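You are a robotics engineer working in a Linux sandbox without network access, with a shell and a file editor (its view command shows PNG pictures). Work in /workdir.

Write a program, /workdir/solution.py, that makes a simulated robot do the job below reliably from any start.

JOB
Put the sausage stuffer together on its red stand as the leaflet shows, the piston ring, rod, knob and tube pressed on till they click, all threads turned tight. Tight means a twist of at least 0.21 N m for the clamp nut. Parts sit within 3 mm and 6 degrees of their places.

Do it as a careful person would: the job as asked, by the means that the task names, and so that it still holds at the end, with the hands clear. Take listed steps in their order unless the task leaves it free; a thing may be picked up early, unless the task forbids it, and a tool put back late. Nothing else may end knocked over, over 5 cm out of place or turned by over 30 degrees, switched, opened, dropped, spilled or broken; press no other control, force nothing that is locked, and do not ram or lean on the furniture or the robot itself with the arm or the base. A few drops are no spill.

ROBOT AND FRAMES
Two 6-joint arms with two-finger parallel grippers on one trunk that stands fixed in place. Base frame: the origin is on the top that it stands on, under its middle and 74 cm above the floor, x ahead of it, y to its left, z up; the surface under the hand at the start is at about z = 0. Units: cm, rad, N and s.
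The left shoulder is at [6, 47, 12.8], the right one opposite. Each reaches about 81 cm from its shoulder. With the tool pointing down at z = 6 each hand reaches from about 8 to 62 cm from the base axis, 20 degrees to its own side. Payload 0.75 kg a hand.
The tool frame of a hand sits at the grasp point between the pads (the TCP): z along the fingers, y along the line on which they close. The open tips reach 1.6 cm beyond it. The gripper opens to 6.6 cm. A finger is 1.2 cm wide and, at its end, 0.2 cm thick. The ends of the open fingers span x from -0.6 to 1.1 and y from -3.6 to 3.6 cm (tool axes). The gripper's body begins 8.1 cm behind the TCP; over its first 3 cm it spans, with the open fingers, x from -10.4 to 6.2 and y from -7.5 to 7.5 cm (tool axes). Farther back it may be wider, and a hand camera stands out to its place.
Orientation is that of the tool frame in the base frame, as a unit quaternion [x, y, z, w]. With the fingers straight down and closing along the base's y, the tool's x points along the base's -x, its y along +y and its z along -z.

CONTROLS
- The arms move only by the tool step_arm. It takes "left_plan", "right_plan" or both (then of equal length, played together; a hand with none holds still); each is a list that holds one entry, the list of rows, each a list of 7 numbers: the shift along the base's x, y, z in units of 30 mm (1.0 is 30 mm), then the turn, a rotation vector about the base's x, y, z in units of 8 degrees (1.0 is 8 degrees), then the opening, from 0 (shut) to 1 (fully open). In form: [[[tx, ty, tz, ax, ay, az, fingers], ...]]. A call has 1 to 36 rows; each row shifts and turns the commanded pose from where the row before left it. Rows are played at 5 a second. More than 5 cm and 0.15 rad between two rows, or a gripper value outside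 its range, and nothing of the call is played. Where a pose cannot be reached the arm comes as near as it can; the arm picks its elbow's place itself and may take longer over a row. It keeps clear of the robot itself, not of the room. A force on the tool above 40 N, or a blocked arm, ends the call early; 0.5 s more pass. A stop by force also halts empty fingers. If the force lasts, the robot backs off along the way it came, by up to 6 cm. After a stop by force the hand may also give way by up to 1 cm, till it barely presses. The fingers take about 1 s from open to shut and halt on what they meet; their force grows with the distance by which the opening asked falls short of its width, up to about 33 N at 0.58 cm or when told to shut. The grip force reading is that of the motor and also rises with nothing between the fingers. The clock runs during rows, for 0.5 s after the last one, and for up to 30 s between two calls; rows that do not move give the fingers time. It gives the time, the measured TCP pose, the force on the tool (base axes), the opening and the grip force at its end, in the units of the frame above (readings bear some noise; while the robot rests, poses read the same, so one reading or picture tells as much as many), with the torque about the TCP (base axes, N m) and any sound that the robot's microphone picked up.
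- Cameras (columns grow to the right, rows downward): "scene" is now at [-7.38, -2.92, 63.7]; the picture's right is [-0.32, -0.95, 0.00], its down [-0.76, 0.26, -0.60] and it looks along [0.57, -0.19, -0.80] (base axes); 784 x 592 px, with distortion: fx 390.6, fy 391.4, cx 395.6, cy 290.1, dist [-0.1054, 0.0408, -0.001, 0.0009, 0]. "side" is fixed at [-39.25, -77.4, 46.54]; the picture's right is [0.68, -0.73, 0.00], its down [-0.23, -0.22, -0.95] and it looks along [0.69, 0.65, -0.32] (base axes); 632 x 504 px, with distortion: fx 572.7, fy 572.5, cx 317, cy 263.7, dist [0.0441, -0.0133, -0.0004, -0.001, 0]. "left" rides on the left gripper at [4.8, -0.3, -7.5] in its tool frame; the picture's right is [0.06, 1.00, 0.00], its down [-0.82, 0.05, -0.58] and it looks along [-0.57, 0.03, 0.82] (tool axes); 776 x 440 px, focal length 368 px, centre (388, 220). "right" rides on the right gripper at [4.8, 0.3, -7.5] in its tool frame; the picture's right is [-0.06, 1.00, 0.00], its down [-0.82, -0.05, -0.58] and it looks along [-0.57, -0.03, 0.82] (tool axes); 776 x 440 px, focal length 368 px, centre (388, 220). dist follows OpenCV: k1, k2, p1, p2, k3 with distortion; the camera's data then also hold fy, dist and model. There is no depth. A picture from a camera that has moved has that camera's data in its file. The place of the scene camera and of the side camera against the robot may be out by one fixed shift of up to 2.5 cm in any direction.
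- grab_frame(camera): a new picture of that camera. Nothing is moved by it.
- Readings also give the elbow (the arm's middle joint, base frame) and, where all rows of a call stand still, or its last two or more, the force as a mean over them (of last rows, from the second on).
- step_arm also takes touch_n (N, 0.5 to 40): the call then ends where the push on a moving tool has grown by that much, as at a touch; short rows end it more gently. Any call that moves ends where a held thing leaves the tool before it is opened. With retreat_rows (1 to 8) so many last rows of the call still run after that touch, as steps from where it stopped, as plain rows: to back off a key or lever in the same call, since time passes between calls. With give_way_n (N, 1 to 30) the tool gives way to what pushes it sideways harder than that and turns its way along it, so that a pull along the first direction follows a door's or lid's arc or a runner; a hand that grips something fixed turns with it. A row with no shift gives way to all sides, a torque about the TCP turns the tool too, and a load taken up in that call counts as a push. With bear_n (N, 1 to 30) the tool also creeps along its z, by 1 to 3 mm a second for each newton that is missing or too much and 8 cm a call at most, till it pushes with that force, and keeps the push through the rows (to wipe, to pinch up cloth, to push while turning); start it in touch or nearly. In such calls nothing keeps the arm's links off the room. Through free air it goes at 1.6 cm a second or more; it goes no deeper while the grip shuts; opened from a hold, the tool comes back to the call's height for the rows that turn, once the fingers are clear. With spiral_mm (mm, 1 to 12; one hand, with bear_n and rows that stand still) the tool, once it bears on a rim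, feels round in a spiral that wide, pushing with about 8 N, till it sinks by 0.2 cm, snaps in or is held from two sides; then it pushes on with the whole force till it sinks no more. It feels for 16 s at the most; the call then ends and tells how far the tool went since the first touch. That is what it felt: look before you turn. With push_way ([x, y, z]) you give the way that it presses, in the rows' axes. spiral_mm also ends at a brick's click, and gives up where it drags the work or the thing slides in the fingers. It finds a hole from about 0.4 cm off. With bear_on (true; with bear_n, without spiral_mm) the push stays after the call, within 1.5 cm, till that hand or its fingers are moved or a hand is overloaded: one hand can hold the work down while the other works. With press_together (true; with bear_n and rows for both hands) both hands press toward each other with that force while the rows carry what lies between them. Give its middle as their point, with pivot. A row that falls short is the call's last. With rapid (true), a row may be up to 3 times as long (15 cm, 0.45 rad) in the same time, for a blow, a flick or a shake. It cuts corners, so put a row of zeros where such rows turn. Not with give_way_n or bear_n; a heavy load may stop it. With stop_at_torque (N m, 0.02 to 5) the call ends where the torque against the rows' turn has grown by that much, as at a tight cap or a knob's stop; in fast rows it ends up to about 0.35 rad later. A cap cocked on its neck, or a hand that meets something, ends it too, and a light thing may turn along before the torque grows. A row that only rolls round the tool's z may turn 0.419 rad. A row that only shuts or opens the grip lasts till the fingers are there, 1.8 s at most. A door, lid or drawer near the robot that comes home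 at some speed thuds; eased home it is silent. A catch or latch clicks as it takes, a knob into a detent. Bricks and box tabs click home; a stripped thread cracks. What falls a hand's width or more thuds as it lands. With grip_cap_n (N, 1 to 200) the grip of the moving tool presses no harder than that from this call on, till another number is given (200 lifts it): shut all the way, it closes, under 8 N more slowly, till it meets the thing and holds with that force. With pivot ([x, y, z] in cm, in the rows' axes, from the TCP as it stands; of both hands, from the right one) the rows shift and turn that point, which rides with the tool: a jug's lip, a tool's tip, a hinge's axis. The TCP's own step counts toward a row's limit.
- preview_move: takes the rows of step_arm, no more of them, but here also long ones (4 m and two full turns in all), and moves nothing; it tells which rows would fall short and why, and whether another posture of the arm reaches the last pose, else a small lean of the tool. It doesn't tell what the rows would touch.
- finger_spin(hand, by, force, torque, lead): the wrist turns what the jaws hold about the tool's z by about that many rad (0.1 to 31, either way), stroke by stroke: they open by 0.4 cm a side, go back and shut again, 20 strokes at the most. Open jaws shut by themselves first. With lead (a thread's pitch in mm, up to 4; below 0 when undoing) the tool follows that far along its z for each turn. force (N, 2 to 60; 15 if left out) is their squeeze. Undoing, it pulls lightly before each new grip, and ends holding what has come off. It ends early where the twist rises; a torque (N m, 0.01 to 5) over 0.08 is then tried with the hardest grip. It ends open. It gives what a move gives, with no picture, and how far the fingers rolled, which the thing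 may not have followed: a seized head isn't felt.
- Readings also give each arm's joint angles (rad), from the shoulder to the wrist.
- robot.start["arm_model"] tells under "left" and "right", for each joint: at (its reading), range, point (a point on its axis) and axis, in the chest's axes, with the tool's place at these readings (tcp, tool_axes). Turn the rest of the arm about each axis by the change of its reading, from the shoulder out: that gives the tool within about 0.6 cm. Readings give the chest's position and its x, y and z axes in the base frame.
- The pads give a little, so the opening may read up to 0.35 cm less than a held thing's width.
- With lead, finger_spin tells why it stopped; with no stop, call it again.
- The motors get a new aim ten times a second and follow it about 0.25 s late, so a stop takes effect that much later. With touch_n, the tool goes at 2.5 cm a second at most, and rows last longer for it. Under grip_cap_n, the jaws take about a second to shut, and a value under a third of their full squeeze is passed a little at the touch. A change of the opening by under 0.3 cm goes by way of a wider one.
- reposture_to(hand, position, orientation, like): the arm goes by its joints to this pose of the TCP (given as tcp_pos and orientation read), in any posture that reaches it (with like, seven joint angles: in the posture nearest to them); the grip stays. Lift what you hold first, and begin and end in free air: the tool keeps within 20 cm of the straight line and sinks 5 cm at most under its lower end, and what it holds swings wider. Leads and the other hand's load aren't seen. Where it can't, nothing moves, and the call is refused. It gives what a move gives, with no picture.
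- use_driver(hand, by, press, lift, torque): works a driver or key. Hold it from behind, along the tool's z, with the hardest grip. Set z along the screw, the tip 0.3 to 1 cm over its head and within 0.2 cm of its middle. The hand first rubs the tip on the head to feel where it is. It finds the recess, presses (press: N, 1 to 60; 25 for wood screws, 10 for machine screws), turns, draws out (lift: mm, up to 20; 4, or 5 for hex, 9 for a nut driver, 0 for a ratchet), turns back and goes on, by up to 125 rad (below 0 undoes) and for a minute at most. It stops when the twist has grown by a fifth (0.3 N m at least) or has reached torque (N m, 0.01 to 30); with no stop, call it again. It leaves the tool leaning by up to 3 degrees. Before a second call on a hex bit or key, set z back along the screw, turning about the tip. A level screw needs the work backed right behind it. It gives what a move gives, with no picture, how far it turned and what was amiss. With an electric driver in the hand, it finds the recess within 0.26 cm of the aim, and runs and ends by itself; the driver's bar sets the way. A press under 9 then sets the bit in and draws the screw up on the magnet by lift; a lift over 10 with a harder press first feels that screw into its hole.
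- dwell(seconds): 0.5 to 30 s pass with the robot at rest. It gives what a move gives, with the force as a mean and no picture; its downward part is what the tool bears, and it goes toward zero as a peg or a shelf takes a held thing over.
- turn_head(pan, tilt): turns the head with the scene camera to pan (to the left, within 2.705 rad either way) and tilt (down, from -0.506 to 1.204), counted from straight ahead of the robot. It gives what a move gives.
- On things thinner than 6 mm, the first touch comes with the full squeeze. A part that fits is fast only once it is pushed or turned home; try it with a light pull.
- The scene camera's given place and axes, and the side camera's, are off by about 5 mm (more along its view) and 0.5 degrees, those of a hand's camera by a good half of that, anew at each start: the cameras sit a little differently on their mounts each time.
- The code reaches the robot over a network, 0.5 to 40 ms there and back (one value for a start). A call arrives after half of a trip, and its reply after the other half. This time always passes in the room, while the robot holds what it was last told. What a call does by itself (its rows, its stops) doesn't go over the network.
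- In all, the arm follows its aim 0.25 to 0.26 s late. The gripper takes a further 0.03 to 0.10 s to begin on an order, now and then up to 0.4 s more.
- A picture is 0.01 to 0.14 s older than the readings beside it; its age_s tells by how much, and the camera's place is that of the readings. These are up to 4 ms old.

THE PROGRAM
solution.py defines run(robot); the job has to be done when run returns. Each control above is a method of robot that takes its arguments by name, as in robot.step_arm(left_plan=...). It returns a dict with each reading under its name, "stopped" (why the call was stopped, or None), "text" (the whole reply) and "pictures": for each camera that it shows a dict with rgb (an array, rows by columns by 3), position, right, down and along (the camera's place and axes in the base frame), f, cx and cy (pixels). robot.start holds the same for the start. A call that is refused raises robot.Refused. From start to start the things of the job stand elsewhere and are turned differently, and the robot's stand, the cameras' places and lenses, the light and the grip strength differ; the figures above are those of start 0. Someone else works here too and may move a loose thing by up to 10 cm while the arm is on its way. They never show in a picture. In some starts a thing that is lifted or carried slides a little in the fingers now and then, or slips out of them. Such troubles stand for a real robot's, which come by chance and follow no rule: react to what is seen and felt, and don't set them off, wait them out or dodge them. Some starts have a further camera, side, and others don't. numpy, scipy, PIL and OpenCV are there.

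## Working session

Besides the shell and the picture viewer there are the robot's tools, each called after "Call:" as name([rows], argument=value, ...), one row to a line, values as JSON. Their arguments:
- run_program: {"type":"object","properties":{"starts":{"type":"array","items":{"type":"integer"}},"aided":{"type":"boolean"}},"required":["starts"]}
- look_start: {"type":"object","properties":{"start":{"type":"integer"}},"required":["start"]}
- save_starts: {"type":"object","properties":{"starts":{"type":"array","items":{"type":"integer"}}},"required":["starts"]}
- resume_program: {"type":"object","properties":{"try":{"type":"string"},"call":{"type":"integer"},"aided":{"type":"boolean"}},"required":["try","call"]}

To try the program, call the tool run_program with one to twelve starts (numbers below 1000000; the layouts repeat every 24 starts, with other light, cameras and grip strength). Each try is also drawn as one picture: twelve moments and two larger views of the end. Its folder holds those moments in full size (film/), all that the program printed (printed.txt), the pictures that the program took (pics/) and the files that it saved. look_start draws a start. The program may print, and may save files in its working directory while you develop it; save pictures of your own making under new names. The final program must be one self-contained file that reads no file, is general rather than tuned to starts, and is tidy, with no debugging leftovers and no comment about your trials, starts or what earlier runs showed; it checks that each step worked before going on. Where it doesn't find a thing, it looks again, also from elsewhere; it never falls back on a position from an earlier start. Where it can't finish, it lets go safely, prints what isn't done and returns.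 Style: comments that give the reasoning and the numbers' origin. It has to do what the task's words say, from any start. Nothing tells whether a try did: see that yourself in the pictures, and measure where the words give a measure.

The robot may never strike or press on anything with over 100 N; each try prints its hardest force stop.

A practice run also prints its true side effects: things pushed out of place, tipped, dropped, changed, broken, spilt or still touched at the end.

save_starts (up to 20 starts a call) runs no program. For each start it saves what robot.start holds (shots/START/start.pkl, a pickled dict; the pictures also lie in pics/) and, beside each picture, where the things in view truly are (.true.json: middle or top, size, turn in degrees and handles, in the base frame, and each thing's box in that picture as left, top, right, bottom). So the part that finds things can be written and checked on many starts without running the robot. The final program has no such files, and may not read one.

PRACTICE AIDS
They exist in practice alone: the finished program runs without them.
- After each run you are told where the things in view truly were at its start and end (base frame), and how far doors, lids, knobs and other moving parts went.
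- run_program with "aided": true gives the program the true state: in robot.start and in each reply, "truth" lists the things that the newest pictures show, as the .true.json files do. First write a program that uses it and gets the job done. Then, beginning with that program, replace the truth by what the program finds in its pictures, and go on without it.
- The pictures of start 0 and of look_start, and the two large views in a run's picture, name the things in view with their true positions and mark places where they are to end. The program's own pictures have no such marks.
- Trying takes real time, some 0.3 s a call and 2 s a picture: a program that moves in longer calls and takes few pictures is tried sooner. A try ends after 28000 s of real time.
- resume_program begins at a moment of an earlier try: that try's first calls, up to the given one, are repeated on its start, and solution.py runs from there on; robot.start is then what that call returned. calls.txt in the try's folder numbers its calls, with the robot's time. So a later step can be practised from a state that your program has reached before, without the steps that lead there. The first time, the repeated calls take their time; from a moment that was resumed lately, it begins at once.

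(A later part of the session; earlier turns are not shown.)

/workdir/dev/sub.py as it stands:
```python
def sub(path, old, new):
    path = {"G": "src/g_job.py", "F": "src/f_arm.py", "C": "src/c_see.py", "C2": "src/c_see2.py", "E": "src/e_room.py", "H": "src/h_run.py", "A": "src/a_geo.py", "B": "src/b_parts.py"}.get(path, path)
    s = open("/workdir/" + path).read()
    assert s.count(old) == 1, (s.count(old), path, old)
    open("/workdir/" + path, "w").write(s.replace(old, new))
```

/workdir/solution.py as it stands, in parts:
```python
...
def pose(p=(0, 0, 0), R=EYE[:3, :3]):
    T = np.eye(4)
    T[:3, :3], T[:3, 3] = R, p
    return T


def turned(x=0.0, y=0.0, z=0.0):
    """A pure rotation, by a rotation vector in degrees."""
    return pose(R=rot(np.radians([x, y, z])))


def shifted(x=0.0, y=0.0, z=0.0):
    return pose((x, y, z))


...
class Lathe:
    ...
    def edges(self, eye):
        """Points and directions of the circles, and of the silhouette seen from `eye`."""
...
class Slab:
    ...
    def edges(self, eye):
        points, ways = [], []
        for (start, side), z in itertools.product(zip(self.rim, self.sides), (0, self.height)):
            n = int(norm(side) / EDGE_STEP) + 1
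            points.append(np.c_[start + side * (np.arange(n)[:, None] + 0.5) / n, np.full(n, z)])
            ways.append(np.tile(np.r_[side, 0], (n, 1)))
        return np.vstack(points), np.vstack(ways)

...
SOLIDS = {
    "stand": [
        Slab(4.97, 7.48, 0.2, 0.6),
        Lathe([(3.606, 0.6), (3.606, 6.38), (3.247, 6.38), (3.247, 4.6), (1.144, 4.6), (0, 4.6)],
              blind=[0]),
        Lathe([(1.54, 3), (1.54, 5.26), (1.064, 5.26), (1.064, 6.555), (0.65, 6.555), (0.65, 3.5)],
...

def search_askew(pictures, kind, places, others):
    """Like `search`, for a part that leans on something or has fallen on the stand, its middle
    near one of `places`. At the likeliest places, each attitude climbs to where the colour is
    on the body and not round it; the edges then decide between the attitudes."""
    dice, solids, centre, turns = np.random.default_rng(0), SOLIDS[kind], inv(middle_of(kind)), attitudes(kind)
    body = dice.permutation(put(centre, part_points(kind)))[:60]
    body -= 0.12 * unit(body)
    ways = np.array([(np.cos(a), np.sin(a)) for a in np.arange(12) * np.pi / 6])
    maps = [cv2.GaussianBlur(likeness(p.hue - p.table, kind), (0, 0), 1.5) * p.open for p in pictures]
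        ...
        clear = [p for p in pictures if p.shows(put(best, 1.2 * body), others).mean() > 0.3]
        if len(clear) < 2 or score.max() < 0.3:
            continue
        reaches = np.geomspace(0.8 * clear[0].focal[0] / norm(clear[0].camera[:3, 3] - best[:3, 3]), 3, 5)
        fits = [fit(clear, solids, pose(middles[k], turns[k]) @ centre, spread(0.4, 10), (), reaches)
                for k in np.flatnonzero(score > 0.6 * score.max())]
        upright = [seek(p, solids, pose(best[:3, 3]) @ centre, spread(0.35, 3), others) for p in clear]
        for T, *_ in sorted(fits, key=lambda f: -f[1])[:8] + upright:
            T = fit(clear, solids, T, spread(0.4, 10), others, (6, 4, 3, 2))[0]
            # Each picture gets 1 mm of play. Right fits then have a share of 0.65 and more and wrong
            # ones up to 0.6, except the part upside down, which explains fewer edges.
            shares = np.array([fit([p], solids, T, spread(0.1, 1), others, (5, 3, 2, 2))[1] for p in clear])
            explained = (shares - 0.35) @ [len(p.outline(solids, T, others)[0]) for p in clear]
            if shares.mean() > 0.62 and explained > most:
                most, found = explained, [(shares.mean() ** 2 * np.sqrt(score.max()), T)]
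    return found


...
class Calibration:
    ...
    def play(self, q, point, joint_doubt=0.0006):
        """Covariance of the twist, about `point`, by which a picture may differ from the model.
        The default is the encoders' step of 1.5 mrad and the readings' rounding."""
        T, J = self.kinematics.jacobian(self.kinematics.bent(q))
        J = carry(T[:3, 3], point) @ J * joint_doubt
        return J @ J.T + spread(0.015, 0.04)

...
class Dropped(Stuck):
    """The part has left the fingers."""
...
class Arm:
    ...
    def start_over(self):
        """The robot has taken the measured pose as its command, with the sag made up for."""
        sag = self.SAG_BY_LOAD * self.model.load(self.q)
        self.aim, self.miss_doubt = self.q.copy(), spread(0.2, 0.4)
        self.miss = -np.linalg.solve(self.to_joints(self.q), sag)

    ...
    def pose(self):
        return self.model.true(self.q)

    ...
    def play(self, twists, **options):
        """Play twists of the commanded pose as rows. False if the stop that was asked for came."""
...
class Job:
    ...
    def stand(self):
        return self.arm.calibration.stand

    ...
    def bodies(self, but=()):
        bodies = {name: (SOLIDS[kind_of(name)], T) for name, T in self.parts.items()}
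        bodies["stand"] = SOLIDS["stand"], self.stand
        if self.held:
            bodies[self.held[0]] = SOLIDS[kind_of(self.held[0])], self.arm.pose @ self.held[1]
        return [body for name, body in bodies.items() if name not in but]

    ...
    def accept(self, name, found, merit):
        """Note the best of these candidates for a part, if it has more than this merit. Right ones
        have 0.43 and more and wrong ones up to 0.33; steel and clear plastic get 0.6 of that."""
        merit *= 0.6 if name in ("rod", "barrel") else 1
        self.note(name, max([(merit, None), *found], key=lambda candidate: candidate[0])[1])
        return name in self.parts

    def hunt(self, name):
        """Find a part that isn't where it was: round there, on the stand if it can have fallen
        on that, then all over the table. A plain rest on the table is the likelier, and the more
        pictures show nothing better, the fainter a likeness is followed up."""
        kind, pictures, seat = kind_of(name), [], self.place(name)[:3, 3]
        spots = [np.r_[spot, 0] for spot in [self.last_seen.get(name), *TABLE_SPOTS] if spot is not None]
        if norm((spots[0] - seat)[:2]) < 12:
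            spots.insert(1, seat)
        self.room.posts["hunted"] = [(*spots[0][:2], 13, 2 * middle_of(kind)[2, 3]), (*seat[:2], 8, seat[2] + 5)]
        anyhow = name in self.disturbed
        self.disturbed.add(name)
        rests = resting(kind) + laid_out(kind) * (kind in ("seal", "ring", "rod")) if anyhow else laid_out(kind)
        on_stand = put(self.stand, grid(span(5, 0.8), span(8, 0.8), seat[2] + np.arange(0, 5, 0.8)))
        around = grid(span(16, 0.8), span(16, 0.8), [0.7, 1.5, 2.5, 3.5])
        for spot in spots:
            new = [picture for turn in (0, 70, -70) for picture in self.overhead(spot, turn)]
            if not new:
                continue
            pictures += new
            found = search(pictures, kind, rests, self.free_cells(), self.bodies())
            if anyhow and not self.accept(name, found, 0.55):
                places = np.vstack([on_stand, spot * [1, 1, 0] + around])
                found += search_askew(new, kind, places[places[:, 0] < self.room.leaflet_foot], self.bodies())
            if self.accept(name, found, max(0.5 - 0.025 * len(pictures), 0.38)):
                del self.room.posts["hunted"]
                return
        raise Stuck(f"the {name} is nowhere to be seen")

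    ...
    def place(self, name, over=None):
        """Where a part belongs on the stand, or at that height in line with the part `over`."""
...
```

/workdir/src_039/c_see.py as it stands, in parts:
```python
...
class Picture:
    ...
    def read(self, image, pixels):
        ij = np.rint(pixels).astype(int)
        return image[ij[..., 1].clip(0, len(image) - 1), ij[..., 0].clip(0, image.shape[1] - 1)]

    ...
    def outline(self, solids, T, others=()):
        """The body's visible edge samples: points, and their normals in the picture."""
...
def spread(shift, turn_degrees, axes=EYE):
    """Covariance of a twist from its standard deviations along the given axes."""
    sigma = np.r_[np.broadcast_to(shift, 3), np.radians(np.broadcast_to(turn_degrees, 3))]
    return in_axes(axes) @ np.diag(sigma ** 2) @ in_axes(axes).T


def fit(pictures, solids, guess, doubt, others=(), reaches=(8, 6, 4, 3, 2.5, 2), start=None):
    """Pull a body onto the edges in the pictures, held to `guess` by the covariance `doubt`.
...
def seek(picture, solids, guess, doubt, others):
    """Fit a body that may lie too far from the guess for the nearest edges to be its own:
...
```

View /workdir/v/a.png

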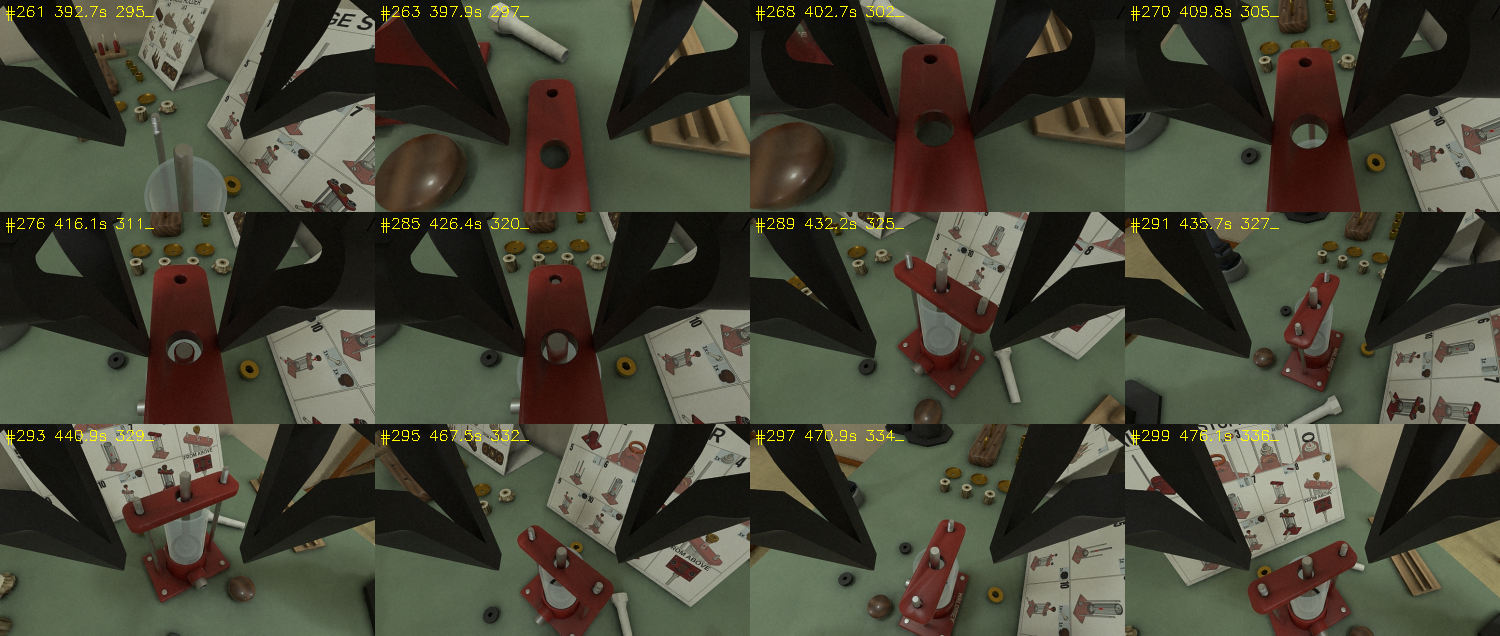

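```bash
cd /workdir && cat dev/exp_drop.py; sed -n '/^SOLIDS/,/^}/p' src/b_parts.py | cut -c1-170; cat dev/lib.py | head -30; grep -h "^= step [678] " runs/049_start26[89]/trace.txt runs/049_start27[01]/trace.txt
```

```text
# ======== experiment: let parts fall on purpose (not part of the final program)
_ORDER = ["seal", "piston", "ring", "yoke", "bush", "nut 1", "nut 2", "knob", "tube"]
_X = {"todo": None, "n": 0}
_carry = Job.carry_to
def _carry2(self, T):
    import sys
    if _X["todo"] is None:
        _X["dice"] = np.random.default_rng(int(abs(self.stand[0, 3]) * 1e6) % 100000)
        _X["todo"] = _PLAN(_X["dice"])
    name, arm = self.held[0], self.arm
    if sys._getframe(1).f_code.co_name != "bring" or name not in _X["todo"]:
        return _carry(self, T)
    _X["todo"].remove(name)
    u, send = _X["dice"].uniform(0.25, 1.25), arm.send
    def drop():
        arm.opening = self.opening + 0.8 if self.opening < 5.8 else 6.6
        arm.play([np.zeros(6)] * 8); arm.start_over()
        print(f"DROP {name} u {u:.2f} at {(inv(self.stand) @ arm.pose @ self.held[1])[:3, 3]}")
        raise Dropped("let fall on purpose")
    def cut(aims):
        del arm.send
        send(aims[:max(1, int(u * len(aims)))]); drop()
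    if u < 1: arm.send = cut
    _carry(self, T); drop()
Job.carry_to = _carry2
_over = Job.overhead
def _over2(self, point, turn, *a):
    out = _over(self, point, turn, *a)
    if out and _X.get("rec") is not None:
        p = out[0]; tr = _LOG[-1]["r"].get("truth") or []
        _X["rec"]["views"].append(dict(data=dict(_LOG[-1]["pics"]["right"]), camera=p.camera, mount=self.arm.calibration.mount, width=self.arm.width, table=p.table, truth=tr))
    return out
Job.overhead = _over2
_hunt = Job.hunt
def _hunt2(self, name):
    _X["n"] += 1
    rec = _X["rec"] = dict(name=name, seen=self.last_seen.get(name), views=[], parts=dict(self.parts), stand=self.stand, posts=dict(self.room.posts), foot=self.room.leaflet_foot)
    try:
        if _X.get("material"):
            for turn in 0, 70, -70: self.overhead(np.r_[self.last_seen[name], 0], turn)
            raise Stuck("material only")
        _hunt(self, name)
    finally:
        _X["rec"] = None; rec["found"] = self.parts.get(name)
        _pk.dump(rec, open(f"hunt{_X['n']}.pkl", "wb"))
        c = self.stand[:3, 3]
        tr = {str((np.round(np.array(t["centre"]) - c, 1).tolist(), t["tilt"])) for v in rec["views"] for t in v["truth"] if _NAMES.get(t["name"]) == kind_of(name)}
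        F = rec["found"]
        print(f"HUNT {name} {len(rec['views'])} views truth {' '.join(tr)} found", None if F is None else ((F @ middle_of(kind_of(name)))[:3, 3] - c).round(1), None if F is None else round(np.degrees(np.arccos(np.clip(F[2, 2], -1, 1)))))
Job.hunt = _hunt2
SOLIDS = {
    "stand": [
        Slab(4.97, 7.48, 0.2, 0.6),
        Lathe([(3.606, 0.6), (3.606, 6.38), (3.247, 6.38), (3.247, 4.6), (1.144, 4.6), (0, 4.6)],
              blind=[0]),
        Lathe([(1.54, 3), (1.54, 5.26), (1.064, 5.26), (1.064, 6.555), (0.65, 6.555), (0.65, 3.5)],
              SPOUT, blind=[0, 5]),
        *[Lathe([(0.39, 0.6), (0.39, TIE_ROD_TOP), (0, TIE_ROD_TOP)], shifted(y=y), blind=[0])
          for y in (-TIE_ROD_Y, TIE_ROD_Y)],
        *[Lathe([(0.476, 0.6), (0.476, 0.975), (0, 0.975)], shifted(x, y))
          for x in (-3.72, 3.72) for y in (-6.22, 6.22)]],
    "seal": [Lathe([(2.09, 0), (2.99, 0), (2.99, 0.5), (2.09, 0.5), (2.09, 0)], blind=[4])],
    "piston": [Lathe([(0, 0), (2.615, 0), (2.615, 0.85), (1.99, 0.85), (1.99, 1.66), (1.11, 1.66),
                      (1.11, 3.4), (0.6, 3.4), (0.6, 1.5)], blind=[8])],
    "ring": [Lathe([(2.05, 0), (2.592, 0), (2.592, 0.7), (2.05, 0.7), (2.05, 0)], blind=[4])],
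    "rod": [Lathe([(0, 0), (0.485, 0), (0.607, 0.12), (0.607, 14.88), (0.485, 15), (0, 15)], blind=[3])],
    "barrel": [Lathe([(2.68, 0), (3.01, 0), (3.01, 12.5), (2.68, 12.5), (2.68, 0)], blind=[0, 4])],
    "yoke": [
        Slab(7.1, 1.98, 1.2, 1.15),  # its edges are rounded, and show half a mm below its top
        *[Lathe([(r, 1.15), (0, 1.15)], shifted(x))
          for x, r in ((0, 1.05), (TIE_ROD_Y, 0.47), (-TIE_ROD_Y, 0.47))]],
    "bush": [Lathe([(0, 0), (0.9, 0), (0.9, 1.14), (1.5, 1.14), (1.5, 2), (0.64, 2), (0.64, 0)],
                   blind=[6])],
    "nut": [Lathe([(0, 0), (0.835, 0), (0.835, 0.56), (1.44, 0.56), (1.44, 1.6), (0.39, 1.6),
                   (0.39, 0)], blind=[6])],
    "knob": [Lathe([(0, 0), (1.4, 0), (1.4, 1.6), (2.2, 1.6), (2.2, 2.67), (1.0, 3.3),
                    (0, 3.35)], blind=[5])],
    "tube": [Lathe([(0, 0), (1.58, 0), (1.58, 1.6), (1.4, 1.6), (0.9, 2.8), (0.78, 10), (0, 10)],
                   blind=[3, 4])],
}
import glob,pickle,sys,os
sys.path.insert(0,'/workdir')
from mont import mont
for _f in sorted(glob.glob('/workdir/src/*.py')): exec(compile(open(_f).read(),_f,'exec'))
from scipy.spatial.transform import Rotation as Ro
np.set_printoptions(precision=2,suppress=True,linewidth=200)
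def drawn(pic,bodies,s=1,gamma=.6,box=None,others=(),mask=False):
    im=(255*(pic.rgb[...,::-1]/255.)**gamma).astype(np.uint8)
    if mask: im[...,0][pic.open==0]=160
    im=cv2.resize(im,None,fx=s,fy=s,interpolation=cv2.INTER_CUBIC);U=[]
    for k,(so,T) in enumerate(bodies):
        P,n=pic.outline(so,T,[b for j,b in enumerate(bodies) if j!=k]+list(others));u=pic.project(P);U.append(u)
        for v in u: cv2.circle(im,tuple(np.round((v+.5)*s-.5).astype(int)),1 if s>2 else 0,((255,255,0),(0,255,255),(255,0,255))[k%3],-1)
    if box is not None:
        if np.isscalar(box): c=pic.project(bodies[0][1][:3,3]) if not len(U[0]) else (U[0].min(0)+U[0].max(0))/2;box=(int(c[0]),int(c[1]),box,box)
        im=cv2.getRectSubPix(im,(2*box[2]*s,2*box[3]*s),(box[0]*s-.5,box[1]*s-.5))
    return im
NAMES={'base seal':'seal','stuffer barrel':'barrel','piston':'piston','yoke bar':'yoke','guide bush':'bush','piston ring':'ring','push rod':'rod','clamp nut':'nut','palm knob':'knob','stuffing tube':'tube'}
def true_pose(t):
    if t['name']=='stuffing tube': return shifted(*t['centre'])@turned(z=t['yaw']-90)@turned(y=t['tilt'])@shifted(z=-5)
    return shifted(*t['centre'][:2],t['foot_top_z'][0])@turned(z=t['yaw'])
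def true_bodies(truth): return [(NAMES[t['name']],true_pose(t)) for t in truth if t['name'] in NAMES]
= step 6 ('mount', 'rod') done at call 115 cpu27
= step 7 ('mount', 'barrel') done at call 142 cpu31
= step 8 ('mount', 'yoke') done at call 182 cpu34
= step 6 ('mount', 'rod') done at call 102 cpu29
= step 7 ('mount', 'barrel') done at call 147 cpu34
= step 8 ('mount', 'yoke') done at call 170 cpu37
= step 6 ('mount', 'rod') done at call 129 cpu28
= step 7 ('mount', 'barrel') done at call 158 cpu32
= step 8 ('mount', 'yoke') done at call 206 cpu35
= step 6 ('mount', 'rod') done at call 120 cpu27
= step 7 ('mount', 'barrel') done at call 169 cpu33
= step 8 ('mount', 'yoke') done at call 202 cpu36
```

```bash
cd /workdir && cp -r src src_050 && grep -n "def support" -A16 src/c_see.py && python - <<'E'
exec(open('/workdir/dev/sub.py').read())
sub("C2", '''def search_askew(pictures, kind, places, others):''', '''def rate(pictures, solids, T, others):
    """Fit a rough pose. Returns how many edge points it explains, its share of outline, and the pose.
    Each picture gets 1 mm of play. Right fits then have a share of 0.65 and more and wrong ones up
    to 0.6, except the part upside down, which explains fewer edges."""
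    T = fit(pictures, solids, T, spread(0.4, 10), others, (6, 4, 3, 2))[0]
    shares = np.array([fit([p], solids, T, spread(0.1, 1), others, (5, 3, 2, 2))[1] for p in pictures])
    return (shares - 0.35) @ [len(p.outline(solids, T, others)[0]) for p in pictures], shares.mean(), T


def search_threaded(pictures, place, others):
    """Like `search`, for a yoke that has slid down the push rod, into its place or onto a rim
    above that. It goes by edges alone, as the stand below is red too."""
    solids = SOLIDS["yoke"]
    guesses = [place @ shifted(z=z) @ turned(z=heading) for z in (0, 1.5, 3) for heading in range(0, 180, 12)]
    rough = [seek(p, solids, T, spread([0.2, 0.2, 0.5], [5, 5, 4]), others) for T, p in zip(guesses, itertools.cycle(pictures))]
    rated = [rate(pictures, solids, T, others) for T, _ in sorted(rough, key=lambda f: -f[1])[:8]]
    _, share, T = max(rated, key=lambda f: f[0])
    return [(share ** 2, T)] if share > 0.62 else []


def search_askew(pictures, kind, places, others):''')
sub("C2", '''            T = fit(clear, solids, T, spread(0.4, 10), others, (6, 4, 3, 2))[0]
            # Each picture gets 1 mm of play. Right fits then have a share of 0.65 and more and wrong
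            # ones up to 0.6, except the part upside down, which explains fewer edges.
            shares = np.array([fit([p], solids, T, spread(0.1, 1), others, (5, 3, 2, 2))[1] for p in clear])
            explained = (shares - 0.35) @ [len(p.outline(solids, T, others)[0]) for p in clear]
            if shares.mean() > 0.62 and explained > most:
                most, found = explained, [(shares.mean() ** 2 * np.sqrt(score.max()), T)]
''', '''            explained, share, T = rate(clear, solids, T, others)
            if share > 0.62 and explained > most:
                most, found = explained, [(share ** 2 * np.sqrt(score.max()), T)]
''')
sub("G", '''            if anyhow and not self.accept(name, found, 0.55):
''', '''            if anyhow and name == "yoke" and spot is seat:
                found += search_threaded(new, self.place(name), self.bodies())
            if anyhow and not self.accept(name, found, 0.55):
''')
E
cat > dev/exp_thread.py <<'E'

# ======== experiment: let the yoke go while it is being threaded (not part of the final program)
_LAST = 9
_X2 = {"at": None, "k": 0}
_line = Job.line_up
def _line2(self, goal, height):
    if self.held and self.held[0] == "yoke" and _X2["at"] != -1:
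        if _X2["at"] is None:
            _X2["dice"] = np.random.default_rng(int(abs(self.stand[0, 3]) * 1e6) % 100000)
            _X2["at"] = _X2["dice"].choice([0, 1, 1, 2, 2])
        if _X2["k"] == _X2["at"]:
            _X2["at"] = -1; arm = self.arm
            if height > 3: goal = goal @ shifted(*_X2["dice"].normal(0, 0.12, 2))
            _line(self, goal, height)
            arm.opening = 6.2
            arm.play([np.zeros(6)] * 8); arm.start_over()
            print(f"DROP yoke at {height}")
            raise Dropped("let fall on purpose")
        _X2["k"] += 1
    _line(self, goal, height)
Job.line_up = _line2
_PLAN = lambda dice: []
_thr = search_threaded
def search_threaded(*a):
    t = _tm.process_time(); out = _thr(*a)
    print(f"    threaded cpu {_tm.process_time() - t:.1f}", [(round(m, 2), T[:3, 3].round(2)) for m, T in out]); return out
E
./build.sh && cat dev/exp_drop.py dev/exp_thread.py >> solution.py && python -c "import runpy;runpy.run_path('solution.py')" && echo ok
```

```text
92:    def support(self, solids, T, others, twists):
93-        """For each of these twists of the body, how well its outline lies on blurred edges."""
94-        points, normals = self.outline(solids, T, others)
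95-        pixels = self.project(points + twists[:, None, :3] + np.cross(twists[:, None, 3:], points - T[:3, 3]))
96-        blurred = cv2.GaussianBlur(self.fine, (0, 0), 1.5)
97-        change = sum(self.read(slope, pixels) * normals[:, [k]]
98-                     for k, slope in enumerate(np.gradient(blurred, axis=(1, 0))))
99-        return (np.minimum(contrast(change), 2.5) * self.read(self.open, pixels)).sum(1)
100-
101-    def evidence(self, solids, T, others, reach):
102-        """What the edges say about a twist of the body: information matrix, pull, and the
103-        share of its visible outline that lies on an edge of the picture."""
104-        points, normals = self.outline(solids, T, others)
105-        if len(points) < 8:
106-            return np.zeros((6, 6)), np.zeros(6), 0.0
107-        pixels = self.project(points)
108-        offset, strength = self.nearest_edges(pixels, normals, reach)
built
ok
```

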